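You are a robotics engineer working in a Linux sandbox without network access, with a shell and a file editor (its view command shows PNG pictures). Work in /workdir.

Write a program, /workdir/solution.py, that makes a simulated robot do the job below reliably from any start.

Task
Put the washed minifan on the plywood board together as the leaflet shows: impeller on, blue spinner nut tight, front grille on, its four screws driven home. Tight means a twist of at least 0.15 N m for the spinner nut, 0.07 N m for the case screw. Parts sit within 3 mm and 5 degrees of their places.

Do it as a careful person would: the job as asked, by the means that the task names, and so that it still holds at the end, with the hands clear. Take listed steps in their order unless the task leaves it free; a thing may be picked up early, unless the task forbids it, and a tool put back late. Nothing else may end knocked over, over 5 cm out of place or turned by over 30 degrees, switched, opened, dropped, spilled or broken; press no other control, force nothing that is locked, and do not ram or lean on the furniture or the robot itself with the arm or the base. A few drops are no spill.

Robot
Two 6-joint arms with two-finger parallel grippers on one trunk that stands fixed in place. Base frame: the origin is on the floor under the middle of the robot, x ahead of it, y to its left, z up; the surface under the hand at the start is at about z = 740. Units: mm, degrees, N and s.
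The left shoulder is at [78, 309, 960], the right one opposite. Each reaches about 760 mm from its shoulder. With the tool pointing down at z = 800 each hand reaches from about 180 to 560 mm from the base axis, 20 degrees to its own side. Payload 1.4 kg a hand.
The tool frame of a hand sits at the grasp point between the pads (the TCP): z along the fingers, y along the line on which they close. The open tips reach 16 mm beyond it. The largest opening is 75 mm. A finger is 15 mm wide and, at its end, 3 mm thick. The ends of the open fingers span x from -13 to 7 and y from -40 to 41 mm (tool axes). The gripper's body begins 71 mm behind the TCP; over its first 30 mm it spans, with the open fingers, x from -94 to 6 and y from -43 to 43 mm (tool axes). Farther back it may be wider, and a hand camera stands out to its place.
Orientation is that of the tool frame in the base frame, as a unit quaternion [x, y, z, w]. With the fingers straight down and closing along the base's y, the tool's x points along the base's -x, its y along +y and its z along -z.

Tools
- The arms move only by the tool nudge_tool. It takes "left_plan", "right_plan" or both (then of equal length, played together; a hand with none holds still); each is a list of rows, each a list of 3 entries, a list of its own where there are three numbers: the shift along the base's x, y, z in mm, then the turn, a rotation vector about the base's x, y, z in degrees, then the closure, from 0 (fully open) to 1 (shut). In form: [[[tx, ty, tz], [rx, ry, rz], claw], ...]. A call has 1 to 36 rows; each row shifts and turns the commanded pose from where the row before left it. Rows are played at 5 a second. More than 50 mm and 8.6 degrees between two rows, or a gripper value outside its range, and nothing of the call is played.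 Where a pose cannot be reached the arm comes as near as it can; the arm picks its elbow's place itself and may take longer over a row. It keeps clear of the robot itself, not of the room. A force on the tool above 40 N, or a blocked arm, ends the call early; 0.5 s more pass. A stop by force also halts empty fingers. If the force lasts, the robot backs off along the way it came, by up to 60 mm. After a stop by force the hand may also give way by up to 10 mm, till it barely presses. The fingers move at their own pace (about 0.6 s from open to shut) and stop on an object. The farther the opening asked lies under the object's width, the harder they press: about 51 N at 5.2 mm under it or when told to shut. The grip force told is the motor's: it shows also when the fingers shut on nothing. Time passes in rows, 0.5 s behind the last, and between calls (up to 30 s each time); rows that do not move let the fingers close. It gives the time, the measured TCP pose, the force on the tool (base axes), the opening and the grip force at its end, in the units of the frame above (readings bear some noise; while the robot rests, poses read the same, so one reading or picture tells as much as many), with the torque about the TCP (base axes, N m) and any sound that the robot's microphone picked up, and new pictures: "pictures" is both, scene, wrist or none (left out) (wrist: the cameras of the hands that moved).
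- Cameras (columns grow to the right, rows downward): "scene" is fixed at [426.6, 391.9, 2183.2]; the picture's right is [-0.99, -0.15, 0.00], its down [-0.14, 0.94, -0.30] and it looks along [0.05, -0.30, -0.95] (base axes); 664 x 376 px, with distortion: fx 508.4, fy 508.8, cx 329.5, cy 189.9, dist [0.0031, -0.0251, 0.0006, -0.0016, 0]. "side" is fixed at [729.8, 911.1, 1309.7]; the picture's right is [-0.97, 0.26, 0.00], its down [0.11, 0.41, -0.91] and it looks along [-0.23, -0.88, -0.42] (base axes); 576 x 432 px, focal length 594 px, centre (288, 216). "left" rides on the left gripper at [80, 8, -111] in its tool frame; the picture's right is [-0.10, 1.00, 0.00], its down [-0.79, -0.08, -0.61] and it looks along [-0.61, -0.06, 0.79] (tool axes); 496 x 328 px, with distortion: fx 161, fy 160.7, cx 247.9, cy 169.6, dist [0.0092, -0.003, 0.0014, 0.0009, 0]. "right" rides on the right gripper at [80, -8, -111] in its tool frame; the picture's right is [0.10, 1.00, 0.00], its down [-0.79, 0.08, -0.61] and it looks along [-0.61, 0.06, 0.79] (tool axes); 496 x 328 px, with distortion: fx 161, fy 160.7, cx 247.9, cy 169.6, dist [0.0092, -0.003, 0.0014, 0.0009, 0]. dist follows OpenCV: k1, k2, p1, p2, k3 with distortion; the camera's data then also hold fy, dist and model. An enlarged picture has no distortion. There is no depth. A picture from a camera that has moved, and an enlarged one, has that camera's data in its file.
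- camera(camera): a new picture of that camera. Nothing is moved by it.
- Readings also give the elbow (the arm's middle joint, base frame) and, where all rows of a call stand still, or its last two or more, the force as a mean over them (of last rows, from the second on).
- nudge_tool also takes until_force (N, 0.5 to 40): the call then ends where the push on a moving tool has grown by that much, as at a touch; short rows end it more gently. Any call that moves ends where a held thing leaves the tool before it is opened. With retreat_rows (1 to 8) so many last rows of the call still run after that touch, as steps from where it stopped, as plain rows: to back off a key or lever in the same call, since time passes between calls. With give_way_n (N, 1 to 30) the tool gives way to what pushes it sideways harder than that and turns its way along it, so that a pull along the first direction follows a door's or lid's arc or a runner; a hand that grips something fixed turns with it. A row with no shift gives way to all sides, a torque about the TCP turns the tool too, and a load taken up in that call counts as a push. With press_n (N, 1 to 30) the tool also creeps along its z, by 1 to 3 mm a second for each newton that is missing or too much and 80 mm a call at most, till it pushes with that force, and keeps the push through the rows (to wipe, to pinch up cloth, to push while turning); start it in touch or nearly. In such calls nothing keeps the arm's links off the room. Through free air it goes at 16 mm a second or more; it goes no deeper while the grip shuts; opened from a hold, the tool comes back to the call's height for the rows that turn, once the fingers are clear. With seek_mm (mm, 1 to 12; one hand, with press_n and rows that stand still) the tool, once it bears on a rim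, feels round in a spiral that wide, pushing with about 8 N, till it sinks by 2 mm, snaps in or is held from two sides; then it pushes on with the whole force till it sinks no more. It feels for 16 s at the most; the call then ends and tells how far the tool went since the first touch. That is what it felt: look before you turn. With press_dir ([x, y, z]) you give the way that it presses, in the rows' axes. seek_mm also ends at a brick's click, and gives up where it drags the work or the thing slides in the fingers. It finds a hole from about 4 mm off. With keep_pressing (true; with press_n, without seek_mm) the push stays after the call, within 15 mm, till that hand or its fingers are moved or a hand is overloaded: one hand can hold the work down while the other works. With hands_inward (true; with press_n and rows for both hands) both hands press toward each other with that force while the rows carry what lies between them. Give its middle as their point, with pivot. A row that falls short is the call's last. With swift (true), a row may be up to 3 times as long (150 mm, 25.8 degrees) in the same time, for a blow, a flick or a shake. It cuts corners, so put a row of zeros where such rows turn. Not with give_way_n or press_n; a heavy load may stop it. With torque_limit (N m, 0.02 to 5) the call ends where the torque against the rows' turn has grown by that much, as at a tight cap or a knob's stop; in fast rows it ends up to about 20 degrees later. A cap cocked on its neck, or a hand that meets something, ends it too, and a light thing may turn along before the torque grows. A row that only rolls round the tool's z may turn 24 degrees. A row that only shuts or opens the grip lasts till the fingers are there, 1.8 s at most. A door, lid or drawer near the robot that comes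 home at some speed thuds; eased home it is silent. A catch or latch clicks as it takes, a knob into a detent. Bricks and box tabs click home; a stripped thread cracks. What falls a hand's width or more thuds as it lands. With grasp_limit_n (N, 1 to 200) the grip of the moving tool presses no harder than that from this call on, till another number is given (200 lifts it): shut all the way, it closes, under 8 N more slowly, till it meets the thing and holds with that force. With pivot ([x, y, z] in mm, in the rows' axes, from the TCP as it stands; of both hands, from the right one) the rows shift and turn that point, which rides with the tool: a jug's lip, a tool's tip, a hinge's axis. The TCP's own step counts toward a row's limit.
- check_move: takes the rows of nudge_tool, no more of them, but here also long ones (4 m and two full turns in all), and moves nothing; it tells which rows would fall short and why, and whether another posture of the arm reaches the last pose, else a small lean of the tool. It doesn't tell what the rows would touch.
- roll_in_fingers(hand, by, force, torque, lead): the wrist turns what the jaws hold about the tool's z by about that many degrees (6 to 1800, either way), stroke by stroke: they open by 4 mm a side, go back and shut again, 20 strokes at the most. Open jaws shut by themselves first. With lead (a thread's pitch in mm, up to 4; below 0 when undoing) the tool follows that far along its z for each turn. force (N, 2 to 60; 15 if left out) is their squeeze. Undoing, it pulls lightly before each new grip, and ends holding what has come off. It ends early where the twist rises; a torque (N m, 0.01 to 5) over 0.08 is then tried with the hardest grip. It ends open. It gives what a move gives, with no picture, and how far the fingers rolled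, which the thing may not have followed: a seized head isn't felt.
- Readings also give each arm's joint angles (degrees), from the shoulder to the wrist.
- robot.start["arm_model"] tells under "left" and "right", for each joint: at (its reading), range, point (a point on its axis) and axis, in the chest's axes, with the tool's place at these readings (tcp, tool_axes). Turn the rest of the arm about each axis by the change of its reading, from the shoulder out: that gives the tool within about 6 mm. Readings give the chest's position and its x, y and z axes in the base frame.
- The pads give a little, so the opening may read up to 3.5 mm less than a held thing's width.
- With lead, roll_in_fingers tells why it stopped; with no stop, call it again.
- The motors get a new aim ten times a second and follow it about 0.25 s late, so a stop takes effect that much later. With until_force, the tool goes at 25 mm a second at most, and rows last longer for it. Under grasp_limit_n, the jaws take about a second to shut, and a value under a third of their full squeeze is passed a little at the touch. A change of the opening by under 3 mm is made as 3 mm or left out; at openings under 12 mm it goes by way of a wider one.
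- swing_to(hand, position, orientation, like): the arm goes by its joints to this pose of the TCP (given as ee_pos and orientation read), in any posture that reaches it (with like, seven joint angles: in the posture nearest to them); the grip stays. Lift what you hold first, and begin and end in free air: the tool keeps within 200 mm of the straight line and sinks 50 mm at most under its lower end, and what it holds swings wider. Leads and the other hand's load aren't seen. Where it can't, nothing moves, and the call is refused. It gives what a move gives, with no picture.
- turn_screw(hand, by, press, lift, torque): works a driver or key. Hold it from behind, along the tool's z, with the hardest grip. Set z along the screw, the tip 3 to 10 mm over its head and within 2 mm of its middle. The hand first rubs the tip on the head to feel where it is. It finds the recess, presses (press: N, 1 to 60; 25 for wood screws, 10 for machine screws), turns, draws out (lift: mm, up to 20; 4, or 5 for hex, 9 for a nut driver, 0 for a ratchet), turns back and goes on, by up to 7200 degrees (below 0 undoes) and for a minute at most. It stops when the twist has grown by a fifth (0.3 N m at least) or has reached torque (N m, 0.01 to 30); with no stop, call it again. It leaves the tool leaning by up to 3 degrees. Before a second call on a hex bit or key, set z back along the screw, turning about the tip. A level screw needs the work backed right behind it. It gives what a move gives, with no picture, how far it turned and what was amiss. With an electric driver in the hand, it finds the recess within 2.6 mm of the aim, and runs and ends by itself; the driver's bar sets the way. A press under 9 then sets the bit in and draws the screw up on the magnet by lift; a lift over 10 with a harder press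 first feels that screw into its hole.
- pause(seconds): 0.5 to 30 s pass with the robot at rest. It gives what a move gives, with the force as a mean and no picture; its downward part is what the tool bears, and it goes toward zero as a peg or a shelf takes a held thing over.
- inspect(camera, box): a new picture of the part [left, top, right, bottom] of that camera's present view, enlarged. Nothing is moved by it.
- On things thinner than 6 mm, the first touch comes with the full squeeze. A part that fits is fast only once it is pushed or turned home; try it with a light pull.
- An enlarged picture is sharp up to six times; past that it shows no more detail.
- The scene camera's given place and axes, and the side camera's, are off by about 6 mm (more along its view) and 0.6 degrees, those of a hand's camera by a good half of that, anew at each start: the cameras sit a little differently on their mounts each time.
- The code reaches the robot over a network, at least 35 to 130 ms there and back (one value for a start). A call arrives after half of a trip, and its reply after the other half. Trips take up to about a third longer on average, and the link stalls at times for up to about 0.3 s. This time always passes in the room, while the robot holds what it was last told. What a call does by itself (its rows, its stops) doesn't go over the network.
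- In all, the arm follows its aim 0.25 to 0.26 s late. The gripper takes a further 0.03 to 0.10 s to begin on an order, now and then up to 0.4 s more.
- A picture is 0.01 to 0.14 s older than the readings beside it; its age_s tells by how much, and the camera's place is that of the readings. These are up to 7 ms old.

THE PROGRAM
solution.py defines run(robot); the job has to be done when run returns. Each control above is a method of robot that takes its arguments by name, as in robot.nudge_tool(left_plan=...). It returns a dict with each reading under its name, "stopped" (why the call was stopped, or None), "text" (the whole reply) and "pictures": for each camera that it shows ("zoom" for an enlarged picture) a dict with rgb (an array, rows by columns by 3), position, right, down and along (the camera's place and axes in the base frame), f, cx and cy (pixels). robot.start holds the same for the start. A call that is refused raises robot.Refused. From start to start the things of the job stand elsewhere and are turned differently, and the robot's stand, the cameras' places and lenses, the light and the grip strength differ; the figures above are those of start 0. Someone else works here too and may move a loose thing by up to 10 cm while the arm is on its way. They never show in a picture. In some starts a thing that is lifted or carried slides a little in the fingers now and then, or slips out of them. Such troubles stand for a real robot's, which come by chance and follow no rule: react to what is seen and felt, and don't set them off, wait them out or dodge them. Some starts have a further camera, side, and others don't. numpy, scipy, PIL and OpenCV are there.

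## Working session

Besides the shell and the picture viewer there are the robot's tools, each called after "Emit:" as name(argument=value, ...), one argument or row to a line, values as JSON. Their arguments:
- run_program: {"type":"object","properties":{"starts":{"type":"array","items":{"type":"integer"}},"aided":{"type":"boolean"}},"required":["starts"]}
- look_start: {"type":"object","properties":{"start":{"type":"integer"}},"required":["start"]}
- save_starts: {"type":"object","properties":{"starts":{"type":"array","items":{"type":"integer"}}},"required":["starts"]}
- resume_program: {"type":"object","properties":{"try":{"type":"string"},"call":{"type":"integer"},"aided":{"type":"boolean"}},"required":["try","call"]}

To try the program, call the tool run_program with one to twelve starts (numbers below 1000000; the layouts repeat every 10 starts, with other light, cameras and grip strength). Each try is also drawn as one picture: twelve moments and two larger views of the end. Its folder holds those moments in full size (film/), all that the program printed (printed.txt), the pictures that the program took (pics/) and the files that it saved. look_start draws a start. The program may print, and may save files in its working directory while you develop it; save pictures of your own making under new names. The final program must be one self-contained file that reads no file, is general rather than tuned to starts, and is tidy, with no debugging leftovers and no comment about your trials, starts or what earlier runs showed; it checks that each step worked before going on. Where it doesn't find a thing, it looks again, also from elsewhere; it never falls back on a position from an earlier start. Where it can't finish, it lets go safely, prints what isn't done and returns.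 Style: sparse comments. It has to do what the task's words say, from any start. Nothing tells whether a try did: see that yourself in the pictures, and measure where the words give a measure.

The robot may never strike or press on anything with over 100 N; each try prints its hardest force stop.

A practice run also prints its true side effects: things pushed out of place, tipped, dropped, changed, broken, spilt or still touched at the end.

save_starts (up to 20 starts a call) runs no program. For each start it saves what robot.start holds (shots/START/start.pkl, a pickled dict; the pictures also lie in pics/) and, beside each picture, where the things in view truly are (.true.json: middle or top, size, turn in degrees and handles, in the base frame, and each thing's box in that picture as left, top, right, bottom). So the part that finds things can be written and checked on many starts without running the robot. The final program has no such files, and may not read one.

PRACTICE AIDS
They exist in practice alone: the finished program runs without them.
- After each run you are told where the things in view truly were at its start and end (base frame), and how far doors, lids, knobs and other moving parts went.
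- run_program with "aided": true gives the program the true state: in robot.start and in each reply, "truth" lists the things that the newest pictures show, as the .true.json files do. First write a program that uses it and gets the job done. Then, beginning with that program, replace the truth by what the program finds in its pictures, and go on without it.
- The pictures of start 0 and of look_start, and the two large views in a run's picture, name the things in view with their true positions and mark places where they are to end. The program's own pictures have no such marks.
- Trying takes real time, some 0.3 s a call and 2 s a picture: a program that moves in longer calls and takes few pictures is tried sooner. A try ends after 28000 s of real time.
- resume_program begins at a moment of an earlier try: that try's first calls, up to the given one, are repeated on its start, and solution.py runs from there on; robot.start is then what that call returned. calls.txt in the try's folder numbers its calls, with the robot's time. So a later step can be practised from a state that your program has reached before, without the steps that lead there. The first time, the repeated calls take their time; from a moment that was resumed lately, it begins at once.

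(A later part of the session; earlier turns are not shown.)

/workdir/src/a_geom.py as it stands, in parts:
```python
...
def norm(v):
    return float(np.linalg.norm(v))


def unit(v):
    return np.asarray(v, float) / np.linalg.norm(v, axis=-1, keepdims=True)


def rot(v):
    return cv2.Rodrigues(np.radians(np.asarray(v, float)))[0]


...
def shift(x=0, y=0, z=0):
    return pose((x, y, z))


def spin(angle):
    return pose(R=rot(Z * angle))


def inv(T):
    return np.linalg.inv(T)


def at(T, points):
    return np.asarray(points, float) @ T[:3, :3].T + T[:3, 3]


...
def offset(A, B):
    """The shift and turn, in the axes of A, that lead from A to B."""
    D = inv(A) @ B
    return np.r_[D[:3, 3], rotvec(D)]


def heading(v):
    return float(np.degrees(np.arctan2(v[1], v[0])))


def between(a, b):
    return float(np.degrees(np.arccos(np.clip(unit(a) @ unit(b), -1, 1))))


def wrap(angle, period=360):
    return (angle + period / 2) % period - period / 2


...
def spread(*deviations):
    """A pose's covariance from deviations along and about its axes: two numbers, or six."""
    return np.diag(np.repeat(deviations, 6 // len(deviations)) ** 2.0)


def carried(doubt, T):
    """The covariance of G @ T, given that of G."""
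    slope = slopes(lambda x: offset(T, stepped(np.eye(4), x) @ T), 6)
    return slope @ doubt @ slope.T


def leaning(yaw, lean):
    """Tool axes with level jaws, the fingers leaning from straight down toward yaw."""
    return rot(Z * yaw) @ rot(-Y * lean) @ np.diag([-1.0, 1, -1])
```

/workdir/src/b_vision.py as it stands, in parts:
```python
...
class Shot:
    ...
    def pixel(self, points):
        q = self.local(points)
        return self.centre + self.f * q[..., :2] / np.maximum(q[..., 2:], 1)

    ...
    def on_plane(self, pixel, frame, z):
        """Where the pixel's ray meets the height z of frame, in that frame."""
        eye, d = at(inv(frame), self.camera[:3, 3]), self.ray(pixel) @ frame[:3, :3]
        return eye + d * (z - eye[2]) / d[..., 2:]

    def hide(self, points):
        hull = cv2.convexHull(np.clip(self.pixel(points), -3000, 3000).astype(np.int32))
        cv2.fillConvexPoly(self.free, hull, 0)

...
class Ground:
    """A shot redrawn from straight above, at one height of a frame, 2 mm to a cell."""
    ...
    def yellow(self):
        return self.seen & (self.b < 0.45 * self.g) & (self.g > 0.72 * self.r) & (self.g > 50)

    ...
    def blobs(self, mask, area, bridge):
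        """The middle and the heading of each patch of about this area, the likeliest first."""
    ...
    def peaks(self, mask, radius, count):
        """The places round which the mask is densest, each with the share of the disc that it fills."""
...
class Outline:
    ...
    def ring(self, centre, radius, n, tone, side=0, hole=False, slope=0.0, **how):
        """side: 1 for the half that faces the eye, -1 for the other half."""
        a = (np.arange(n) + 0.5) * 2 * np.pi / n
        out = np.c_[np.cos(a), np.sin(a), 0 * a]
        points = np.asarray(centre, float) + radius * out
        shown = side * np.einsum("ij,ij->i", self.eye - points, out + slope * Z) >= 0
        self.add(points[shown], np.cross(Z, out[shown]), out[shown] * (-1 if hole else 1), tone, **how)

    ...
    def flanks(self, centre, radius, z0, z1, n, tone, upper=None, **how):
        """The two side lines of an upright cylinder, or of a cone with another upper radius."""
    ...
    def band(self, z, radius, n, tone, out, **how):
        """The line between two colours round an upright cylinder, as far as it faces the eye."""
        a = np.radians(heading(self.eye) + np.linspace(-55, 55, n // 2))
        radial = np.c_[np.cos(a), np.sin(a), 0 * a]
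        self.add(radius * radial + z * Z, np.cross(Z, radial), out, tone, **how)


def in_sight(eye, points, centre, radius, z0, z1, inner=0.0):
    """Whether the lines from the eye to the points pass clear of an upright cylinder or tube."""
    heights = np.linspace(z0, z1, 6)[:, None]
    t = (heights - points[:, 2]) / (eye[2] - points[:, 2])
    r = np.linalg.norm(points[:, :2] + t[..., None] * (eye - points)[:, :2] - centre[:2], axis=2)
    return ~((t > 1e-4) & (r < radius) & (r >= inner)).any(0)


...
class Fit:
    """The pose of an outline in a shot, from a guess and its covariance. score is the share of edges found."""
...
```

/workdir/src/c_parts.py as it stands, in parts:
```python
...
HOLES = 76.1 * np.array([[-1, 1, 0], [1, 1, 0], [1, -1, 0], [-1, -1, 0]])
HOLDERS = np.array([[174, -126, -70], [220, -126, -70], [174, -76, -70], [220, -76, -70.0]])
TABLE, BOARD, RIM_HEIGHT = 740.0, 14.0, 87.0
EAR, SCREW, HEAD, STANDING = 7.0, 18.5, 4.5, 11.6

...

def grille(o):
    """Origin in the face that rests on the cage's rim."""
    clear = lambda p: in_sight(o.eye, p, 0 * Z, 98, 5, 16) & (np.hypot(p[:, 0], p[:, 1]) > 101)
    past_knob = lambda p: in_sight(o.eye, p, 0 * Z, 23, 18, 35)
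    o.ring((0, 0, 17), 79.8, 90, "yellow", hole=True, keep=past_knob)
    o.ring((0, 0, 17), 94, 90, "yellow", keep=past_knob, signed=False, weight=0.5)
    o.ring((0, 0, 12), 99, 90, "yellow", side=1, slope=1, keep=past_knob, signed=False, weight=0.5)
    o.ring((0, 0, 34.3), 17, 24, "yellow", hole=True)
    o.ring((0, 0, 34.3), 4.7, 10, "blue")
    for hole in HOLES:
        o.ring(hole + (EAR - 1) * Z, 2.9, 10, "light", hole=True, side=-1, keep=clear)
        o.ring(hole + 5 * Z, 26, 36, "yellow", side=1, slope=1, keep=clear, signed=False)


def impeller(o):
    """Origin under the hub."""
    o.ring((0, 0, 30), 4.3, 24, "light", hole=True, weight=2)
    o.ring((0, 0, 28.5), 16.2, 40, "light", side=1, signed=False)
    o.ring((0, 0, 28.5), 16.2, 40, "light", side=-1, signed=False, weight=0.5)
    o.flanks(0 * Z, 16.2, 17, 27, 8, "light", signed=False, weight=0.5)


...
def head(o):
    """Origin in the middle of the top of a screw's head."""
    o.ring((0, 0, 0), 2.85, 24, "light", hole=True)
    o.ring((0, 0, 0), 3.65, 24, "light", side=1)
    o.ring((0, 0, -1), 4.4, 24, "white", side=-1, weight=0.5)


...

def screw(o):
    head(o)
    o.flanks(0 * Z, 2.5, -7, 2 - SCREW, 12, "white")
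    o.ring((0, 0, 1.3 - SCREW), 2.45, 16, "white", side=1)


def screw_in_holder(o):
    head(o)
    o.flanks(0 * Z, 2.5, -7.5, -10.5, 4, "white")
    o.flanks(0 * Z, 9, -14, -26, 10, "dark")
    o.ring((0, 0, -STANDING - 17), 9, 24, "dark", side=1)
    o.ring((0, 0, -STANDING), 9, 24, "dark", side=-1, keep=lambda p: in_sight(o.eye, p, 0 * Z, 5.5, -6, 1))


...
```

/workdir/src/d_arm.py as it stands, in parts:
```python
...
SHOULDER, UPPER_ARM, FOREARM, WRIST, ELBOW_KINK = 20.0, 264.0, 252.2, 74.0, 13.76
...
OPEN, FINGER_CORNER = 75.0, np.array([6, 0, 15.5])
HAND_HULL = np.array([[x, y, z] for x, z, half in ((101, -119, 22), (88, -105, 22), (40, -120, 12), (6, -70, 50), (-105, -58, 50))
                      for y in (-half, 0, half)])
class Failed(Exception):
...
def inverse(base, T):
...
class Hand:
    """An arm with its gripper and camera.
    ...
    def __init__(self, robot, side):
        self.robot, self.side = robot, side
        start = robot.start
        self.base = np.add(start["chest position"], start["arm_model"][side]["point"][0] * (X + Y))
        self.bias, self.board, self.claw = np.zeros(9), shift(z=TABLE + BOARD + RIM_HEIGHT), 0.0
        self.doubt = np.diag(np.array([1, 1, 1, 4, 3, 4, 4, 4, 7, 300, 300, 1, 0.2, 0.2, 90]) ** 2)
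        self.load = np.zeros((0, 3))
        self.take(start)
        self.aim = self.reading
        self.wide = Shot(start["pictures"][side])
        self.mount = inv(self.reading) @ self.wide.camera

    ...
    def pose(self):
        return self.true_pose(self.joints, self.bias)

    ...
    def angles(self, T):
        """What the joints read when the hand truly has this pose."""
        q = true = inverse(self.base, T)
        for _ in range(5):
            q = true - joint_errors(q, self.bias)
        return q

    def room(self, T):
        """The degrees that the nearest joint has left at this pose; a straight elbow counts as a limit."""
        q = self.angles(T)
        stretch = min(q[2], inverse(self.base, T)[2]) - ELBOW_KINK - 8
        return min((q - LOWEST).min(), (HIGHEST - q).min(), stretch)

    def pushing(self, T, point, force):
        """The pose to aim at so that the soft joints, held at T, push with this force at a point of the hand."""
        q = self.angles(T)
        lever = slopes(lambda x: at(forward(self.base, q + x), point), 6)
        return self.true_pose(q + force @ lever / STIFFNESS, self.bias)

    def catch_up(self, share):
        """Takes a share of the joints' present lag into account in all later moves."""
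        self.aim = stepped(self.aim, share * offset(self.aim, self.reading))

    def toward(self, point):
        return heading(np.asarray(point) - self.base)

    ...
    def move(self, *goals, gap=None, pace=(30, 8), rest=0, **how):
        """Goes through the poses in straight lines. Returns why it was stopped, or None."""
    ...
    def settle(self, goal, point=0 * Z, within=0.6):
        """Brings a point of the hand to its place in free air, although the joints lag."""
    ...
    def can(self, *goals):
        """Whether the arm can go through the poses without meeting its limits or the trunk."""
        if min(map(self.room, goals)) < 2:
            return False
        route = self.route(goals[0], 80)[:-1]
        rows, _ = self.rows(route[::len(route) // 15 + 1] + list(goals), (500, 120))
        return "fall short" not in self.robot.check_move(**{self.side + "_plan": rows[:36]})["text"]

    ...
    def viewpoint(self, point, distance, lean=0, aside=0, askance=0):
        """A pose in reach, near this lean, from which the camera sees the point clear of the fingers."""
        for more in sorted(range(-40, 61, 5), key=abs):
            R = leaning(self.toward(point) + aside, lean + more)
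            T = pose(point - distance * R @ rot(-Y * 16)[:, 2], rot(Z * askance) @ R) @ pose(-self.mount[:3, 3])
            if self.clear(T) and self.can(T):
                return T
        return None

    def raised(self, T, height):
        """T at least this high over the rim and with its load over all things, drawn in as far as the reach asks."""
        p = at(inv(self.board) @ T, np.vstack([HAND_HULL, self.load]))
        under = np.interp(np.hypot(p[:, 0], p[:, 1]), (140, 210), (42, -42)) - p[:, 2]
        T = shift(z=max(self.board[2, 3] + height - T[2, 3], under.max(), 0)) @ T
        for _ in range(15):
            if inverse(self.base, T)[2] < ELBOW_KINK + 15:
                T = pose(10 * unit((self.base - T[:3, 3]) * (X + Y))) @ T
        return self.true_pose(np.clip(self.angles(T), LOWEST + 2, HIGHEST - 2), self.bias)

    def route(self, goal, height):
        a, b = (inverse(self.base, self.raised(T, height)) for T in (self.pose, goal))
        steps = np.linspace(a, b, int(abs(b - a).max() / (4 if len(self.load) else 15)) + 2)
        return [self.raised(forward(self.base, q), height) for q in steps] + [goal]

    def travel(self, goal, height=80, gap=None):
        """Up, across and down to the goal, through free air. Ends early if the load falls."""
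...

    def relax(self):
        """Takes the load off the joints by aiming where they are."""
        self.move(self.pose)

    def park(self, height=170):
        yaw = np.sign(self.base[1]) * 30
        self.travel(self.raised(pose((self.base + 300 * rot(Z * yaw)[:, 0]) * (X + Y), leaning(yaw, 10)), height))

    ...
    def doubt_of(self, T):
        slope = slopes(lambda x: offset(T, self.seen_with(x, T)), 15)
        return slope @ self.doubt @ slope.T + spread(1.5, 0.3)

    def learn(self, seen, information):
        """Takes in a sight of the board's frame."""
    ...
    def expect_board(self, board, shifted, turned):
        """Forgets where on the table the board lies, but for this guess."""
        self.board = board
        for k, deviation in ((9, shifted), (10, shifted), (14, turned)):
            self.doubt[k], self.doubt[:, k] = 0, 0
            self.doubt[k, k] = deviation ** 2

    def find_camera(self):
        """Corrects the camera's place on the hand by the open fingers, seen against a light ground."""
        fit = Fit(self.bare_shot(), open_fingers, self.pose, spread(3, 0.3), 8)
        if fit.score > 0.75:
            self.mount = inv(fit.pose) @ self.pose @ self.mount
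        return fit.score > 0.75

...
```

```bash
cd /workdir && mkdir -p old && cp -r src old/src_032 && python3 - <<'E'
import re
def sub(f,a,b,n=1):
    s=open(f).read(); assert s.count(a)>=1,(f,a); 
    assert n!=1 or s.count(a)==1,(f,a,s.count(a))
    open(f,'w').write(s.replace(a,b))
f='src/c_parts.py'
sub(f,'EAR, SCREW, HEAD, STANDING = 7.0, 18.5, 4.5, 11.6','BOARD_SIZE = np.array([740, 330])\nSCREW, STANDING = 18.5, 11.6')
s=open(f).read()
a=s.index('def grille(o):'); b=s.index('def impeller(o):')
s=s[:a]+'''def grille(o):
    """Origin where the cage has its own once the grille is on."""
    clear = lambda p: in_sight(o.eye, p, 0 * Z, 98, 3, 14) & (np.hypot(p[:, 0], p[:, 1]) > 101)
    past_knob = lambda p: in_sight(o.eye, p, 0 * Z, 23, 16, 33)
    o.ring((0, 0, 15), 79.8, 90, "yellow", hole=True, keep=past_knob)
    o.ring((0, 0, 15), 94, 90, "yellow", keep=past_knob, signed=False, weight=0.5)
    o.ring((0, 0, 10), 99, 90, "yellow", side=1, slope=1, keep=past_knob, signed=False, weight=0.5)
    o.ring((0, 0, 32.3), 17, 24, "yellow", hole=True)
    o.ring((0, 0, 32.3), 4.7, 10, "blue")
    for hole in HOLES:
        o.ring(hole + 4 * Z, 2.9, 10, "light", hole=True, side=-1, keep=clear)
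        o.ring(hole + 3 * Z, 26, 36, "yellow", side=1, slope=1, keep=clear, signed=False)


'''+s[b:]
a=s.index('def screw(o):'); b=s.index('def screw_in_holder(o):')
s=s[:a]+'''def screw(o):
    o.flanks(0 * Z, 2.5, -7, 2 - SCREW, 12, "white")
    if unit(o.eye)[2] > 0.35:
        head(o)
        o.ring((0, 0, 1.3 - SCREW), 2.45, 16, "white", side=1)
    else:
        o.flanks(0 * Z, 4.45, -1.2, -4, 5, "white")
        o.band(0, 3.6, 14, "white", Z)
        o.band(-SCREW, 1.8, 10, "white", -Z)


'''+s[b:]
open(f,'w').write(s)

f='src/d_arm.py'
sub(f,'''        self.load = np.zeros((0, 3))
''','''        self.fan, self.load, self.homes = cage, None, {}
''')
sub(f,'''    def room(self, T):
        """The degrees that the nearest joint has left at this pose; a straight elbow counts as a limit."""
        q = self.angles(T)
        stretch = min(q[2], inverse(self.base, T)[2]) - ELBOW_KINK - 8
''','''    def room(self, T, bend=8):
        """The degrees that the nearest joint has left at this pose, if the elbow is to keep this bend."""
        q = self.angles(T)
        stretch = min(q[2], inverse(self.base, T)[2]) - ELBOW_KINK - bend
''')
sub(f,'''            if self.clear(T) and self.can(T):''','''            if self.room(T, 22) > 2 and self.clear(T) and self.can(T):''')
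sub(f,'''np.vstack([HAND_HULL, self.load]))''','''np.vstack([HAND_HULL, self.load.hull]) if self.load else HAND_HULL)''')
sub(f,'''(4 if len(self.load) else 15)''','''(4 if self.load else 15)''')
sub(f,'''    def relax(self):
        """Takes the load off the joints by aiming where they are."""
        self.move(self.pose)
''','''    def release(self, opening):
        """Takes the strain off the joints, opens the fingers and draws them off upward."""
        self.load = None
        self.move(shift(z=-1) @ self.pose)
        self.move(gap=opening, rest=1)
        self.move(shift(z=15) @ self.pose, shift(z=45) @ self.pose, pace=(8, 4))
''')
E
cat > src/e_board.py <<'E'


# ---------------------------------------------------------------- the board
# The fan stands at the edge of the arms' reach, so the board is drawn nearer for the work and pushed back after it.

DRIVER_LEAN, DRIVER_REACH, DRIVER_SWING = 70, 157.0, 50
PEG = HOLDERS[0]


def look_from(hand, point, *view):
    view = hand.viewpoint(point, *view)
    if view is not None:
        hand.travel(view, gap=OPEN)
    return view is not None


def sight(hand, tries=6, radius=140):
    """Looks at the fan on the board from where the hand is. Returns its pose as seen, or None."""
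    shot = hand.shot(at(hand.board, -25 * Z), radius)
    if hand.load:
        shot.hide(at(hand.pose, hand.load.hull))
    fit = Fit(shot, hand.fan, hand.board, hand.doubt_of(hand.board), tries)
    if fit.score < 0.6 or fit.count < 100:
        return None
    hand.learn(fit.pose, fit.information)
    return fit.pose


def inspect_fan(hand, *views):
    """Sights the fan from the given distances, leans and sides, and from others where that fails."""
    wanted, seen = max(len(views), 1), None
    for view in (*views, (270, 10, 0), (270, 30, 25), (270, 30, -25), (350, 20, 0)):
        if wanted and look_from(hand, hand.board[:3, 3], *view):
            found = sight(hand, 24, 160)
            if found is None:
                hand.expect_board(hand.board, 40, 10)
            else:
                seen, wanted = found, wanted - 1
    if seen is None:
        raise Failed("the fan is not to be seen")
    return seen


def search_cage(hand, shot):
    level = shift(z=hand.board[2, 3])
    middle = level @ pose(hand.base * (X + Y) + 550 * unit(hand.pose[:3, 2] * (X + Y)))
    ground, best = Ground(shot, middle, -30, 450, 450), None
    for point, share in ground.peaks(ground.yellow(), 90, 4):
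        for yaw in (0, 30, 60) if share > 0.2 and (best is None or best.score < 0.72) else ():
            hand.expect_board(middle @ pose(point * (X + Y), rot(Z * yaw)), 25, 10)
            fit = Fit(shot, cage, hand.board, hand.doubt_of(hand.board), 15)
            if fit.count > 150 and (best is None or fit.score > best.score):
                best = fit
    return best if best and best.score > 0.6 else None


def find_board(hand):
    """Finds the cage, and by the grille beside it which way the board lies."""
    ahead = hand.toward((600, 0, 0))
    for aside, out in ((0, 430), (30, 400), (-30, 400), (0, 300), (60, 350)):
        yaw = ahead + aside
        place = (hand.base + out * rot(Z * yaw)[:, 0]) * (X + Y) + (hand.board[2, 3] + 230) * Z
        hand.travel(pose(place, leaning(yaw, 35)), 200, gap=OPEN)
        shot = hand.shot()
        fit = search_cage(hand, shot)
        if fit is None:
            continue
        ground = Ground(shot, fit.pose, -70, 360, 360)
        ways = [a for a in (0, 90, 180, 270) if abs(wrap(heading(fit.pose[:3, 1]) + a)) < 85]
        shares = [ground.yellow()[np.linalg.norm((ground.points - rot(Z * a) @ (-255 * X))[..., :2], axis=2) < 90].mean()
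                  for a in ways]
        if max(shares) > 0.25:
            seen = fit.pose @ spin(ways[np.argmax(shares)])
            hand.expect_board(pose(seen[:3, 3] * (X + Y) + hand.board[2, 3] * Z, rot(Z * heading(seen[:3, 0]))), 60, 10)
            hand.learn(seen, np.linalg.inv(spread(3, 1)))
            return
    raise Failed("the board with the cage was not found")


def calibrate(hand):
    for point in ((40, -130, -87), (200, -20, -87), (-150, -100, -87)):
        place = at(hand.board, point)
        R = leaning(hand.toward(place), 15)
        hand.travel(hand.raised(pose(place - R @ (hand.mount[:3, 3] + 400 * rot(-Y * 32)[:, 2]), R), 120), gap=OPEN)
        if hand.find_camera():
            return inspect_fan(hand, (270, 30, -30), (270, 30, 30), (380, 45, 0))
    raise Failed(f"the {hand.side} camera does not show the fingers clearly")


def gripping(point, yaw, lean):
    """The pose with the fingers' lowest corners level with the point and their pads over it."""
    R = leaning(yaw, lean)
    return pose(point - min(6 - lean / 8, 4) * rot(Z * yaw)[:, 0] - R @ FINGER_CORNER, R)


def drawn(way):
    """How the board moves, in its own axes, when its peg is drawn this way."""
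    turn = np.degrees(np.cross(PEG, way)[2] / (235 ** 2 + PEG[:2] @ PEG[:2]))
    return pose(PEG + way) @ spin(turn) @ pose(-PEG)


def working_room(left, right, way):
    """The degrees that the arms have to spare for the work once the board is drawn this way."""
    heads, knobs = (at(right.board @ drawn(way), points) for points in (HOLES + 30 * Z, [[-250, 0, -20], [0, 0, 60]]))
    return min(*(right.room(pose(p + DRIVER_REACH * Z, leaning(right.toward(p) + swing, DRIVER_LEAN)), 24)
                 for p in heads for swing in (-DRIVER_SWING, DRIVER_SWING)),
               *(right.room(gripping(p + 30 * Z, right.toward(p), 42)) for p in heads),
               *(left.room(pose(p, leaning(left.toward(p), 42))) for p in knobs))


def grip_peg(hand, run):
    """Takes the board by one of its pegs, so that the arm can move it along the run."""
    middle = at(hand.board, HOLDERS.mean(0))
    find = lambda: Fit(hand.shot(middle, 70), holders, hand.board, hand.doubt_of(hand.board), 12)
    for aside in (0, 30, -30, 0):
        fit = find() if look_from(hand, middle, 230, 10, aside) else None
        if fit is None or fit.score < 0.6:
            continue
        start = at(fit.pose, PEG - 12 * Z)
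        grips = (gripping(start, hand.toward(start + run / 2) + a, lean) for a in (0, 30, -30) for lean in (15, 0, 25, 35, 45, -15))
        grip = next((T for T in grips if hand.can(shift(z=40) @ T, T, pose(run + 15 * unit(run)) @ T, pose(run + 50 * Z) @ T)), None)
        if grip is None:
            break
        hand.travel(shift(z=40) @ grip, 0, gap=38)
        fit = find()
        grip = pose((fit.score > 0.5) * (at(fit.pose, PEG - 12 * Z) - start)) @ grip
        hand.move(shift(z=30) @ grip, grip, pace=(8, 4), rest=1)
        hand.settle(grip, within=1.5)
        hand.move(gap=0, rest=1, grasp_limit_n=200)
        if 13 < hand.gap < 21:
            return
        hand.release(38)
    raise Failed("the board could not be taken by its peg")


def slide_board(hand, way):
    """Slides the board this way, in its own axes, and looks where it has got to."""
    run = hand.board[:3, :3] @ way * (X + Y)
    grip_peg(hand, run)
    before = hand.pose
    if not hand.move(pose(run) @ before, pace=(6, 3), rest=1):
        hand.move(pose(2 * (before[:3, 3] + run) - hand.pose[:3, 3], before[:3, :3]), pace=(4, 3), rest=1)
    moved = (hand.pose[:3, 3] - before[:3, 3]) @ hand.board[:3, :3] * (X + Y)
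    hand.release(38)
    hand.expect_board(hand.board @ drawn(moved), 12, 4)
    inspect_fan(hand)


def draw_board(left, right):
    """Finds the board and draws it just as near as the work needs."""
    left.park()
    find_board(right)
    calibrate(right)
    right.homes["board"] = right.board
    ways = sorted((np.array([x, -y, 0.0]) for x in range(0, 181, 10) for y in range(0, 101, 10)), key=norm)[1:]
    for longest in (220, 40):
        if working_room(left, right, 0 * Z) < -4:
            way = max((way for way in ways if norm(way) < longest), key=lambda way: min(working_room(left, right, way), 3))
            slide_board(right, way + 8 * unit(way))
    left.expect_board(right.board, 15, 3)


def return_board(hand):
    for _ in range(4):
        way = (at(inv(hand.board) @ hand.homes.get("board", hand.board), PEG) - PEG) * (X + Y)
        if norm(way) < 12:
            return
        slide_board(hand, way)
    raise Failed("the board does not go back to its place")
E
cat > src/f_loose.py <<'E'


# ---------------------------------------------------------------- loose things

class Part:
    """A loose thing.

    Its outline, the ball round it, the height and width of its grip and its outermost points; the patch
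    that it makes in a picture, the end of the board where it lies, how it rests there and the turns to try.
    sure is the score from which a fit is believed, pad the point of the tool that takes it when it lies.
    """

    def __init__(self, name, model, middle, radius, grip, width, hull,
                 patch=None, side=1, rest=np.eye(4), turns=(0,), sure=0.55, pad=None, opening=None):
        self.name, self.model, self.middle, self.radius, self.hull = name, model, middle * Z, radius, np.array(hull)
        self.grip, self.width, self.opening = grip * Z, width, opening or width + 24
        self.patch, self.side, self.rest, self.turns, self.sure, self.pad = patch, side, rest, turns, sure, pad


def circle(radius):
    return [radius * rot(Z * a)[:, 0] for a in range(0, 360, 30)]


IMPELLER = Part("impeller", impeller, 22, 35, 18, 32, circle(70), (Ground.white, 8500, 10), sure=0.75)
NUT = Part("spinner nut", nut, 10, 25, 6.5, 27.5, [0 * Z], (Ground.blue, 800, 2), -1)
GRILLE = Part("grille", grille, 13, 140, 19, 42, circle(130), (Ground.yellow, 36000, 14), -1, shift(z=6.7), (0, 30, 60))
DRIVER = Part("screwdriver", screwdriver, 102, 120, DRIVER_REACH, 34, [0 * Z, 100 * Z, 205 * Z], (Ground.black, 2100, 4), 1,
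              pose((-157, 0, 7), rot(Y * 87.5)), (0, 180), 0.6, (0, 0, 6))
STANDING_SCREW = Part("screw", screw_in_holder, -14, 18, -6, 9, [-SCREW * Z], opening=22)
SET_SCREW = Part("screw", head_on_ear, 0, 10, -5, 9, [-SCREW * Z], opening=16)
HELD_SCREW = Part("screw", screw, -9, 12, -3, 9, [-SCREW * Z], opening=13.5)
LYING_SCREW = Part("screw", screw, -9, 12, -2.3, 9, [-SCREW * Z], (Ground.pale, 110, 2), 1,
                   pose((7.5, 0, 5.1), rot(Y * 81.6)), (0, 180), 0.65, (2.5, 0, 12.5), 20)
LOOKOUTS = (200, -20), (100, -130), (280, 60), (0, 100), (-150, -100), (-250, 60)


def look(hand, part, guess, doubt, tries=3):
    """The part's pose as the hand sees it near the guess, or None."""
    radius = part.radius + 2.5 * np.sqrt(doubt[0, 0])
    fit = Fit(hand.shot(at(guess, part.middle), radius), part.model, guess, doubt, tries)
    return fit.pose if fit.score > min(part.sure - 0.03, 0.6) and fit.count > 25 else None


def search(hand, part):
    """Looks over the board and the table for the part, then at it from close by."""
    mask, area, bridge = part.patch
    doubt = carried(spread(*2 * [min(part.radius / 2, 12)], 3, 0.6, 0.6, 10 if len(part.turns) > 1 else 0.1), part.rest)
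    for x, y in LOOKOUTS:
        spot = at(hand.board, (part.side * x, y, -RIM_HEIGHT))
        if not look_from(hand, spot, 380, 5):
            continue
        shot = hand.shot(spot, 160) if area < 500 else hand.shot()
        ground = Ground(shot, hand.board, at(part.rest, part.middle)[2] - RIM_HEIGHT, 450, 280)
        ground.seen &= np.linalg.norm(ground.points[..., :2], axis=2) > 125
        for point, way in list(ground.blobs(mask(ground), area, bridge))[:3]:
            lower = BOARD * (abs(point[:2]) > BOARD_SIZE / 2).any()
            point = shot.on_plane(shot.pixel(at(hand.board, point)), hand.board, point[2] - lower)
            if not look_from(hand, at(hand.board, point), 170 + part.radius, 5):
                continue
            close = hand.shot(at(hand.board, point), 1.2 * part.radius + 30)
            guesses = [hand.board @ shift(*point[:2], -RIM_HEIGHT - lower) @ spin(way + a) @ part.rest for a in part.turns]
            fit = max((Fit(close, part.model, guess, doubt, 6) for guess in guesses), key=lambda fit: fit.score)
            if fit.score > part.sure and fit.count > 40:
                return fit.pose
    raise Failed(f"the {part.name} was not found")


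def least_lean(hand, points, swings=(0,)):
    """The most upright lean at which the hand reaches all the points at ease, also when swung round them."""
    reaches = lambda lean: all(hand.room(gripping(p, hand.toward(p) + a, lean), 24) > 4 for p in points for a in swings)
    return next((lean for lean in range(10, 48, 2) if reaches(lean)), 48)


def comes_down(hand, grip):
    return hand.clear(grip) and hand.can(shift(z=35) @ grip, grip)


def upright_grip(hand, part, seen, place, swings=(0,)):
    """A way to take the standing part, as a function of its pose, with which it can be stood at the place."""
    point = at(seen, part.grip)
    lean = max(least_lean(hand, [point + 35 * Z]), least_lean(hand, [place + part.grip + z * Z for z in (0, 30)], swings))
    for aside in sorted(range(-90, 91, 15), key=abs):
        yaw = hand.toward(point) + aside
        if comes_down(hand, gripping(point, yaw, lean)):
            return lambda T: gripping(at(T, part.grip), yaw, lean)
    return None


def holds(hand, part):
    return abs(hand.gap + 1.5 - part.width) < 3.5


def take(hand, part, seen, grip, force=35):
    """Takes the part up from about where it was seen. True if it is then the hand's load."""
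    hand.travel(shift(z=35) @ grip(seen), gap=part.opening)
    seen = look(hand, part, seen, carried(spread(5, 5, 2.5, 0.5, 0.5, 1), part.rest))
    if seen is None:
        return False
    hand.move(shift(z=20) @ grip(seen), grip(seen), pace=(7, 4), rest=1)
    for _ in range(2):
        hand.settle(grip(seen), within=0.8)
        before, closer = grip(seen), look(hand, part, seen, carried(spread(1.5, 0.4), part.rest))
        seen = seen if closer is None else closer
        if norm(offset(before, grip(seen))[:3]) < 1.5:
            break
    held, source = inv(hand.pose) @ seen, inv(hand.board) @ seen
    held[1, 3] -= at(held, part.grip)[1]
    hand.move(gap=0, rest=1, grasp_limit_n=force)
    if holds(hand, part):
        hand.homes.setdefault(part.name, source)
        if not hand.move(shift(z=25) @ hand.pose, pace=(5, 4)) and holds(hand, part):
            hand.load = Load(hand, part, held, source)
            return True
    hand.move(gap=part.opening, rest=1)
    return False


class Load:
    """A part in a hand, to be brought upright over a spot of the fan. Heights are those of its origin over that spot."""

    def __init__(self, hand, part, held, source, spot=0 * Z):
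        self.hand, self.part, self.held, self.source = hand, part, held, source
        self.spot, self.frame, self.yaw = spot, hand.board, hand.toward(at(hand.board, spot))

    @property
    def hull(self):
        return at(self.held, self.part.hull)

    def goal(self, z, swing=0, aside=0 * Z):
        T = self.frame @ pose(self.spot + aside + z * Z)
        now = heading(np.cross((T @ inv(self.held))[:3, 1], Z))
        turn = self.yaw + swing - now
        return T @ spin(turn - wrap(turn, 90) if self.part is GRILLE else turn) @ inv(self.held)

    def place(self):
        return at(inv(self.frame) @ self.hand.pose, self.held[:3, 3]) - self.spot

    def swing(self):
        return wrap(heading(np.cross(self.hand.pose[:3, 1], Z)) - self.yaw)

    def in_hand(self):
        """Looks how the part sits in the fingers. False if it is not there."""
        for doubt, tries in ((spread(1, 1.5), 3), (spread(5, 5), 18)) if holds(self.hand, self.part) else ():
            seen = look(self.hand, self.part, self.hand.pose @ self.held, carried(doubt, pose(-self.part.grip)), tries)
            if seen is not None:
                self.held = inv(self.hand.pose) @ seen
                return True
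        return False

    def set_on(self, hover, above, passed, seat, swing=0):
        """Lowers the part toward its seat till it has passed a height, anew where it catches. False if it does not."""
        hand, ahead = self.hand, rot(Z * (self.yaw + swing)) @ X @ self.frame[:3, :3]
        hand.travel(self.goal(hover, swing), -RIM_HEIGHT)
        swing = self.swing()
        for step in (0, 0, -1.5, 1.5, -3, 3):
            if not self.in_hand():
                break
            seen = sight(hand)
            self.frame = hand.board if seen is None else seen
            hand.settle(self.goal(above, swing, step * ahead), self.held[:3, 3])
            hand.move(self.goal(seat - 4, swing, step * ahead), pace=(2, 2), rest=1)
            if self.place()[2] > seat + 0.5:
                hand.move(*(self.goal(seat - 4, swing, step * ahead + p) for p in circle(2.5) + [0 * Z]), rest=1)
            if self.place()[2] < passed:
                return holds(hand, self.part)
            hand.move(self.goal(hover, swing), pace=(5, 4))
        return False

    def draw_tight(self, turn, twist):
        """Turns on in small steps till the wrist feels the twist. False if the stroke ends before that."""
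        last = 0
        for swing in np.arange(self.swing() - 1, -DRIVER_SWING, -5):
            turn(swing, rest=2)
            if last + self.hand.twist > 2 * twist:
                return True
            last = self.hand.twist
        return False

    def let_go(self):
        self.hand.release(self.part.opening)

    def lay(self, place=None):
        """Lays the part down at a pose on the board, or where it was taken."""
        hand, place = self.hand, self.source if place is None else place
        goal = lambda z: hand.board @ shift(z=z) @ place @ inv(self.held)
        if hand.gap > 2 and not hand.travel(goal(25), -RIM_HEIGHT):
            self.in_hand()
            hand.settle(goal(12), within=1)
            hand.move(goal(-3), pace=(3, 2), rest=1)
        self.let_go()


def lying_grip(part, turn, lean):
    """A grip on a lying part, as a function of its pose. With turn 180 its tip is on the camera's side."""
    return lambda T: pose(at(T, part.grip), leaning(heading(-T[:3, 2]) + turn, lean)) @ pose(np.negative(part.pad))


def free_places(hand, part, grip, near):
    """Poses in which the part lies free on the board and the grip reaches it, the least turned first."""
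    places = [shift(x, y, -RIM_HEIGHT) @ spin(a) @ pose(-at(part.rest, part.middle) * X) @ part.rest
              for x in range(170, 300 if part is DRIVER else 240, 30) for y in (0, 30, 60) for a in range(0, 360, 15)]
    for place in sorted(places, key=lambda T: between(T[:3, 2], near[:3, 2]) + 0.2 * norm(T[:2, 3] - near[:2, 3])):
        p = at(place, np.linspace(part.hull[0], part.hull[-1], 12))[:, :2]
        free = (abs(p) < BOARD_SIZE / 2 - 20).all() and np.hypot(*p.T).min() > 145
        if free and np.linalg.norm(p[:, None] - HOLDERS[:, :2], axis=2).min() > 55:
            T = grip(hand.board @ place)
            if min(hand.room(T), hand.room(shift(z=35) @ T)) > 14 and comes_down(hand, T):
                yield place


def move_lying(hand, part, seen, places):
    """Moves a lying part to the first of the places to which a grip leads."""
    grips = [lying_grip(part, turn, lean) for lean in (0, 20, 35, -20) for turn in (0, 180)]
    grips = [grip for grip in grips if comes_down(hand, grip(seen))]
    for place in places if grips else ():
        for grip in (grip for grip in grips if comes_down(hand, grip(hand.board @ place))):
            if take(hand, part, seen, grip):
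                hand.load.lay(place)
            return
    raise Failed(f"the {part.name} lies out of reach")


def take_lying(hand, part, grip, force=35):
    """Takes a lying part by this grip, after laying it handier if need be."""
    for _ in range(6):
        seen = search(hand, part)
        if hand.room(grip(seen)) < 5 or not comes_down(hand, grip(seen)):
            move_lying(hand, part, seen, free_places(hand, part, grip, inv(hand.board) @ seen))
        elif take(hand, part, seen, grip, force):
            return
    raise Failed(f"the {part.name} could not be picked up")
E
cat > src/g_fan.py <<'E'


# ---------------------------------------------------------------- impeller, nut and grille

IMPELLER_SEAT, NUT_START, NUT_SEAT, NUT_PITCH, NUT_TWIST = -41, -5.5, -11, 1.0, 0.3


def pick(hand, part, swings=(0,), seen=None):
    """Takes the part from where it was seen or is found, so that it can be put on the fan."""
    for _ in range(4):
        seen = search(hand, part) if seen is None else seen
        grip = upright_grip(hand, part, seen, hand.board[:3, 3], swings)
        if grip is None:
            raise Failed(f"the {part.name} lies out of reach")
        if take(hand, part, seen, grip):
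            return hand.load
        seen = None
    raise Failed(f"the {part.name} could not be picked up")


def on_shaft(hand, part, seat):
    """The part's pose on the shaft, or None, and whether it is down on its seat."""
    for aside in (0, 30, -30):
        seated = inspect_fan(hand, (230, 25, aside)) @ shift(z=seat)
        seen = look(hand, part, seated, spread(0.4, 0.4, 6, 0.5, 0.5, 0.1), 6)
        if seen is not None and norm(offset(seated, seen)[:3]) < 4:
            return seen, True
    return seen, False


def put_impeller(hand):
    seen = None
    for _ in range(4):
        load, seen = pick(hand, IMPELLER, seen=seen), None
        if not load.set_on(25, 4, -6, -8):
            load.lay()
            continue
        hand.move(load.goal(IMPELLER_SEAT - 5), pace=(3, 2), rest=1)
        load.let_go()
        seen, seated = on_shaft(hand, IMPELLER, IMPELLER_SEAT)
        if seated:
            return hand.park()
    raise Failed("the impeller does not go onto its shaft")


def arc(step, start, end, pose_at):
    return [pose_at(a) for a in np.linspace(start, end, int(np.ceil(abs(end - start) / step)) + 1)[1:]]


def run_nut_down(load):
    """Turns the nut on by quarter turns. True once it is tight."""
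    hand, top = load.hand, min(load.place()[2], NUT_START + 1)
    for stroke in range(45):
        z = top - min(stroke * NUT_PITCH / 4, NUT_START - NUT_SEAT + 1)
        turn = lambda end, **how: hand.move(*arc(7.6, load.swing(), end, lambda a: load.goal(z - 3, a)), **how)
        if (turn(-45, torque_limit=0.15) or hand.twist > 0.15) and load.draw_tight(turn, NUT_TWIST):
            return True
        hand.move(load.goal(z - 0.5, load.swing()), gap=38, rest=1)
        hand.move(*arc(15, load.swing(), 45, lambda a: load.goal(z - 0.5, a)), pace=(50, 20), swift=True)
        hand.catch_up(0.4)
        hand.move(load.goal(z - 0.5, 45), gap=0, rest=1, grasp_limit_n=45)
        if not holds(hand, NUT):
            break
    return False


def put_nut(hand):
    calibrate(hand)
    for _ in range(4):
        load = pick(hand, NUT, (-45, 45))
        if not load.set_on(12, 4, -3.5, NUT_START, 45):
            load.lay()
            continue
        hand.load = None
        try:
            tight = run_nut_down(load)
        finally:
            load.let_go()
        seen, seated = on_shaft(hand, NUT, NUT_SEAT)
        if tight and seated:
            return
        if seen is not None:
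            raise Failed("the spinner nut does not come tight on the impeller")
    raise Failed("the spinner nut does not go onto the shaft")


def on_cage(hand):
    """The grille's pose on the cage, or None, and whether it sits there with its ears over the bosses."""
    for aside in (0, 30, -30):
        seen = look(hand, GRILLE, hand.board, spread(4, 2), 18) if look_from(hand, hand.board[:3, 3], 270, 25, aside) else None
        if seen is not None and (abs(offset(hand.board, seen)) < (4, 4, 3.5, 1.5, 1.5, 1.5)).all():
            return seen, True
    return seen, False


def put_grille(hand, other):
    seen = None
    for _ in range(4):
        load, seen = pick(hand, GRILLE, seen=seen), None
        if not load.set_on(32, 10, 3, 0):
            load.lay(hand.homes[GRILLE.name])
            inspect_fan(hand)
            continue
        load.let_go()
        seen, seated = on_cage(hand)
        if seated:
            hand.fan = other.fan = grille
            return hand.park()
    raise Failed("the grille does not sit on the cage")
E
cat > src/h_screws.py <<'E'


# ---------------------------------------------------------------- the screws

HEAD_LOOSE, HEAD_HOME = 14.3, 10.0


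def farthest_first(hand, points):
    return sorted(map(tuple, points), key=lambda p: -norm(at(hand.board, p) - hand.base))


def take_standing(hand, part, top, hole):
    seen = hand.board @ pose(top)
    grip = upright_grip(hand, part, seen, at(hand.board, hole + SCREW * Z))
    return grip is not None and take(hand, part, seen, grip)


def fetch_screw(hand, full, hole):
    """Takes a screw from one of the full holders, or else one that has fallen."""
    for holder in 2 * full:
        if take_standing(hand, STANDING_SCREW, holder + STANDING * Z, hole):
            return full.remove(holder)
    full.clear()
    take_lying(hand, LYING_SCREW, lying_grip(LYING_SCREW, 180, -18))


def stand_screw(hand, hole):
    """Stands the held screw in the hole. A hand that lies flat for that comes from outside the grille."""
    load = hand.load = Load(hand, HELD_SCREW, hand.load.held, hand.load.source, hole + SCREW * Z)
    inward = wrap(heading(hand.board[:3, :3] @ -hole) - load.yaw)
    swing = np.clip(inward, -45, 45) if between(load.held[:3, 2], -Z) > 55 else 0
    if hand.clear(load.goal(-8, swing)) and load.set_on(20, 9, 0.5, HEAD_LOOSE - SCREW, swing):
        load.let_go()
        return True
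    load.lay()
    return False


def crossing(rays, points):
    """The point nearest to the lines through the points along the rays."""
    across = [np.eye(3) - np.outer(ray, ray) for ray in rays]
    return np.linalg.solve(sum(across), sum(P @ p for P, p in zip(across, points)))


def find_heads(hand):
    """For each hole, where a head stands at it in the fan's frame, as seen from three sides, or None."""
    lines = {tuple(hole): [] for hole in HOLES}
    for aside in (-40, 0, 40):
        fan = inspect_fan(hand, (310, 25 if aside else 5, aside))
        for hole, found in lines.items():
            seen = look(hand, SET_SCREW, fan @ pose(hole + HEAD_LOOSE * Z), spread(2.5, 2.5, 2, 0.5, 0.5, 0.1), 6)
            if seen is not None:
                top, eye = at(inv(fan), [seen[:3, 3], at(hand.pose, hand.mount[:3, 3])])
                found.append((unit(top - eye), top))
    tops = {hole: crossing(*zip(*found)) if len(found) > 1 else None for hole, found in lines.items()}
    return {hole: top if top is not None and top[2] > HEAD_HOME else None for hole, top in tops.items()}


def put_screw(hand, full, hole, astray):
    """Puts a screw in the hole: the one that stands astray beside it, if there is one."""
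    for _ in range(5):
        if astray is None:
            fetch_screw(hand, full, hole)
        elif not take_standing(hand, SET_SCREW, astray, hole):
            return
        source = hand.load.source[:3, 3]
        if stand_screw(hand, hole) or astray is not None:
            return
        full += [holder for holder in map(tuple, HOLDERS) if norm(source - holder) < 20]
    raise Failed("a screw does not go into its hole")


def put_screws(hand):
    inspect_fan(hand)
    full, wrong = farthest_first(hand, HOLDERS), dict.fromkeys(map(tuple, HOLES))
    for play in (2.0, 2.3, 2.6, 3.0):
        for hole in farthest_first(hand, wrong):
            put_screw(hand, full, np.array(hole), wrong[hole])
        wrong = {hole: top for hole, top in find_heads(hand).items() if top is None or norm((top - hole)[:2]) > play}
        if not wrong:
            return
    raise Failed("not all screws stand in their holes")
E
cat > src/i_drive.py <<'E'


# ---------------------------------------------------------------- driving
# The wrist cannot stand over the long driver, so the hand holds it from the side and swings round the screw.

HOVER, SCREW_PITCH, PUSH, SCREW_TWIST = 4.5, 0.7, 10, 0.22
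FRONT_VIEWS = (400, 30, 30), (400, 30, 22), (400, 30, 38), (400, 30, 12)
SIDE_VIEWS = (420, 30, -40, 45), (440, 30, -30, 45), (420, 30, -50, 40)
DRIVING_GRIP = lying_grip(DRIVER, 180, DRIVER_LEAN - 90)


class Drive(Load):
    """The screwdriver at work on one screw, under the eye of the other hand. Heights are the tip's over the head."""

    def __init__(self, hand, eye, hole):
        super().__init__(hand, DRIVER, hand.load.held, hand.load.source, hole + HEAD_LOOSE * Z)
        self.eye, self.hole, self.seen, self.drift, self.engaged = eye, hole, eye.board, np.zeros(3), False

    def tip(self):
        return inv(self.frame) @ self.hand.pose @ self.held

    def sight_tip(self):
        """From where the eye is: its ray, the screw's head and the driver's pose, in the board's frame."""
        shot = self.eye.shot(at(self.seen, self.hole + 60 * Z), 60)
        for wider in (1, 3):
            doubt = carried(wider ** 2 * spread(4, 4, 3, 2, 2, 0.1), shift(z=-DRIVER_REACH))
            tip = Fit(shot, driver_tip, self.seen @ self.tip(), doubt, 18 * wider)
            if tip.score > 0.55:
                break
        shot.hide(at(tip.pose, [p + z * Z for p in circle(3.5) for z in (2, 40)]))
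        top = Fit(shot, head_on_ear, self.seen @ pose(self.spot), spread(1.5, 1.5, 2, 0.5, 0.5, 0.1), 6)
        if min(top.score, tip.score) < 0.5:
            return None
        top, tip, camera = (inv(self.seen) @ T for T in (top.pose, tip.pose, shot.camera))
        return unit(tip[:3, 3] - camera[:3, 3]), top[:3, 3], tip

    def sight_from(self, views):
        for view in views:
            if holds(self.hand, DRIVER) and look_from(self.eye, at(self.eye.board, self.hole + 40 * Z), *view):
                seen = sight(self.eye)
                self.seen = self.eye.board if seen is None else seen
                found = self.sight_tip()
                if found:
                    return found
        raise Failed("the screwdriver's tip is not to be seen over the screw")

    def regrip(self, way, tilt=np.eye(3)):
        """Takes it that the tip lies this way from the head, and that the driver is tilted so much further."""
        self.held = inv(self.hand.pose) @ self.frame @ pose(self.spot + way, tilt @ self.tip()[:3, :3])

    def aim(self):
        """Measures from two sides how the driver stands over the screw. Returns how high the head is."""
        rays, tops, tips = zip(self.sight_from(FRONT_VIEWS), self.sight_from(SIDE_VIEWS))
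        axis = unit(np.cross(*(np.cross(ray, T[:3, 2]) for ray, T in zip(rays, tips))))
        self.regrip(crossing(rays, [T[:3, 3] - top for T, top in zip(tips, tops)]),
                    rot(np.degrees(np.cross(self.tip()[:3, 2], axis * np.sign(axis[2])))))
        return crossing(rays, tops)[2]

    def descent(self):
        return [self.goal(HOVER + z, 45) for z in (5, 2, 0.5, 0)]

    def hover(self):
        """Brings the tip over the recess: the arm tells its height, and one picture the rest."""
        for _ in range(5):
            ray, top, tip = self.sight_tip() or self.sight_from(SIDE_VIEWS)
            surprise = tip[:3, 3] - top - self.place()
            self.regrip(self.place() + 0.7 * (surprise - ray * surprise[2] / ray[2]))
            self.hand.catch_up(0.6)
            if norm(self.place()[:2]) < 1.4:
                return
            self.hand.move(self.goal(HOVER + 5, 45), *self.descent())

    def pressed(self, T, share=1.0):
        return self.hand.pushing(T, self.held[:3, 3], -share * PUSH * Z)

    def land(self):
        """Sets the tip into the recess and presses on it. Returns how high it then stands."""
        self.hover()
        self.hand.move(self.goal(2, 45), self.goal(0, 45), *(self.pressed(self.goal(-3 * k, 45), k) for k in (0.1, 0.4, 1)))
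        return self.place()[2]

    def turn(self, end, **how):
        """Swings the hand round the screw. drift learns how the tip seems to wander in a quarter turn."""
        start, place = self.swing(), self.place()
        turned = lambda a: rot(Z * (a - start)) @ place + self.drift * (start - a) / 90
        stopped = self.hand.move(*arc(7.6, start, end, lambda a: self.pressed(self.goal(0, a, turned(a)))), pace=(30, 8.5), **how)
        if start - self.swing() > 20 and not stopped:
            self.drift += np.clip(self.place() - turned(self.swing()), -2, 2) * 0.7
        return stopped

    def stroke(self):
        """A quarter turn, the first one in steps so that the cross drops in. True if the twist has begun to rise."""
        ends, self.engaged = (-45,) if self.engaged else (15, -15, -45), True
        return any(self.turn(end, torque_limit=0.15) or self.hand.twist > 0.13 for end in ends)

    def lift(self, *onward):
        """Draws the tip out of the recess and swings back."""
        swing, place = self.swing(), self.place()
        self.hand.move(self.pressed(self.goal(0, swing, place), 0.4), self.goal(2, swing, place), self.goal(9, swing, place),
                       *arc(19, swing - 1, 45, lambda a: self.goal(12, a)), *onward, pace=(50, 20), swift=True)

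    def strokes(self, count):
        """Turns the screw on for as long as the tip lands as deep as before. True once it is tight."""
        self.hand.catch_up(1)
        self.hand.move(self.goal(12, 45), *self.descent())
        level, tight = self.land(), False
        for left in reversed(range(count)):
            if self.stroke():
                tight = self.draw_tight(self.turn, SCREW_TWIST)
                break
            self.spot[2] = max(self.spot[2] - SCREW_PITCH / 4, HEAD_HOME)
            if left:
                self.lift(*self.descent())
                higher = self.land() - level
                if not -1.8 < higher < 1.3:
                    break
                level += higher / 2
        self.lift()
        return tight

    def run_down(self):
        """Drives the screw home. The driver shifts in the fingers, so it is measured anew every few strokes."""
        self.hand.travel(self.goal(18, 45), -RIM_HEIGHT)
        self.aim()
        tight = 0
        for _ in range(14):
            tight = tight + 1 if self.strokes(7) else 0
            if self.aim() < HEAD_HOME + 1.4 * tight and tight:
                return
            if tight > 1:
                break
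        raise Failed("a screw does not go home")


def drive_screw(hand, eye, hole):
    """Drives one screw, with a new grip on the screwdriver where the old one fails."""
    for last in (False, False, True):
        if not hand.load:
            take_lying(hand, DRIVER, DRIVING_GRIP, 200)
        hand.load = Drive(hand, eye, hole)
        try:
            hand.load.run_down()
            return eye.park()
        except Failed:
            if last:
                raise
            eye.park()
            hand.load.lay()


def drive_screws(hand, eye):
    for hole in HOLES[[2, 0, 3, 1]]:
        drive_screw(hand, eye, hole)


def return_driver(hand):
    """Lays the screwdriver where it was first taken from."""
    home = hand.homes.get(DRIVER.name)
    for _ in range(4):
        if home is None:
            return
        seen = search(hand, DRIVER)
        miss = inv(hand.board @ home) @ seen
        if norm(at(miss, DRIVER.middle) - DRIVER.middle) < 18 and between(miss[:3, 2], Z) < 12:
            return
        move_lying(hand, DRIVER, seen, [home])
    raise Failed("the screwdriver is not back in its place")
E
cat > src/j_run.py <<'E'


# ---------------------------------------------------------------- the job

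def empty(hand):
    if hand.load:
        hand.load.lay()


def run(robot):
    left, right = Hand(robot, "left"), Hand(robot, "right")
    work = [("board in reach", draw_board, left, right), ("impeller on", put_impeller, right),
            ("spinner nut tight", put_nut, left), ("grille on", put_grille, left, right),
            ("screws in", put_screws, right), ("screws driven home", drive_screws, right, left)]
    clearing = [("left hand empty", empty, left), ("left hand clear", left.park), ("right hand empty", empty, right),
                ("screwdriver back", return_driver, right), ("board back", return_board, right), ("right hand clear", right.park)]

    def succeeds(name, step, *hands):
        try:
            step(*hands)
        except (Failed, robot.Refused) as trouble:
            print(f"Not done: {name} ({trouble}).")
            return False
        print(f"Done: {name}.")
        return True

    while work and succeeds(*work.pop(0)):
        pass
    for name, *_ in work:
        print(f"Not done: {name}.")
    for step in clearing:
        succeeds(*step)
E
sed -n 1,200p dev/t33.py | head -40; python3 - <<'E'
import pickle
d=pickle.load(open('/workdir/shots/0/start.pkl','rb')); print({k:(v if k not in('pictures','arm_model','text') else '..') for k,v in d.items()})
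E
```

```text
exec(open('/workdir/dev/vz.py').read())
def hands(f):
    d=pickle.load(open(f,'rb')); hs=[]
    for side in ('left','right'):
        h=Hand.__new__(Hand); h.__dict__.update(d['hands'][side]); hs.append(h)
    return hs
def body(h,T):
    q=h.angles(T); turn=rot(Z*q[0]); up,fo=(turn@rot(Y*a) for a in (q[1],q[1]+q[2]-ELBOW_KINK))
    e=h.base+SHOULDER*turn[:,0]+UPPER_ARM*up[:,2]; w=e+FOREARM*fo[:,2]; w2=at(T,-WRIST_TO_TCP)
    return np.vstack([at(T,HAND_HULL),at(T,[[0,40,16],[0,-40,16]]),np.linspace(e,w,6),np.linspace(w,w2,3),np.linspace(w2,at(T,(-44,0,-70)),3)])
if __name__=='__main__':
  for k in (1,2,3,7):
    L,R=hands(f'runs/025_start{k}/ck_ready.pkl')
    for hole in HOLES:
        P=at(L.board,hole+40*Z); D=driving_pose(R,at(R.board,hole+22*Z),50); B=np.vstack([body(R,D),D[:3,3]+50*Z,D[:3,3]-50*Z]); out=[]
        for aside in range(-75,61,15):
            best='    -    '
            for tilt,k2 in [(t,k2) for t in (45,52,60,38) for k2 in (1,.5)]:
                ray=leaning(L.toward(P)+aside,tilt)[:,2]; Rm=leaning(L.toward(P)+aside*k2,tilt-16); T=pose(P-400*ray-Rm@L.mount[:3,3],Rm)
                if L.room(T)>3: best='%d/%.0f:%3d '%(tilt,k2*2,np.linalg.norm(body(L,T)[:,None]-B,axis=2).min()); break
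            out.append(best)
        print(k,P[:2].round(),*out)
{'stopped': None, 'text': '..', 'time': 0.0, 'left_ee_pos': [280.0, 431.3, 1000.6], 'left_orientation': [-0.001, 1.0, 0.004, 0.0], 'left_ft_force': [-0.2, 0.1, 0.8], 'left_moment': [0.05, 0.01, 0.0], 'left_finger_gap': 74.9, 'left_grasp_force': 0.1, 'left_joint angles': [-26.2, 4.9, 0.0, 94.8, 80.1, 90.5, -26.1], 'left_elbow': [97.9, 319.0, 1223.1], 'right_ee_pos': [329.9, -216.7, 1002.3], 'right_orientation': [-0.001, 1.0, 0.001, 0.0], 'right_ft_force': [-0.3, 0.2, 0.2], 'right_moment': [0.02, 0.0, -0.02], 'right_finger_gap': 74.9, 'right_grasp_force': 0.0, 'right_joint angles': [14.8, 11.7, 0.0, 86.5, 81.8, 89.9, 14.8], 'right_elbow': [130.9, -281.0, 1217.8], 'chest position': [0.0, 0.1, 959.9], 'chest axes': [[1.0, -0.0001, 0.0], [0.0001, 1.0, 0.0], [0.0, 0.0, 1.0]], 'pictures': '..', 'arm_model': '..'}
```

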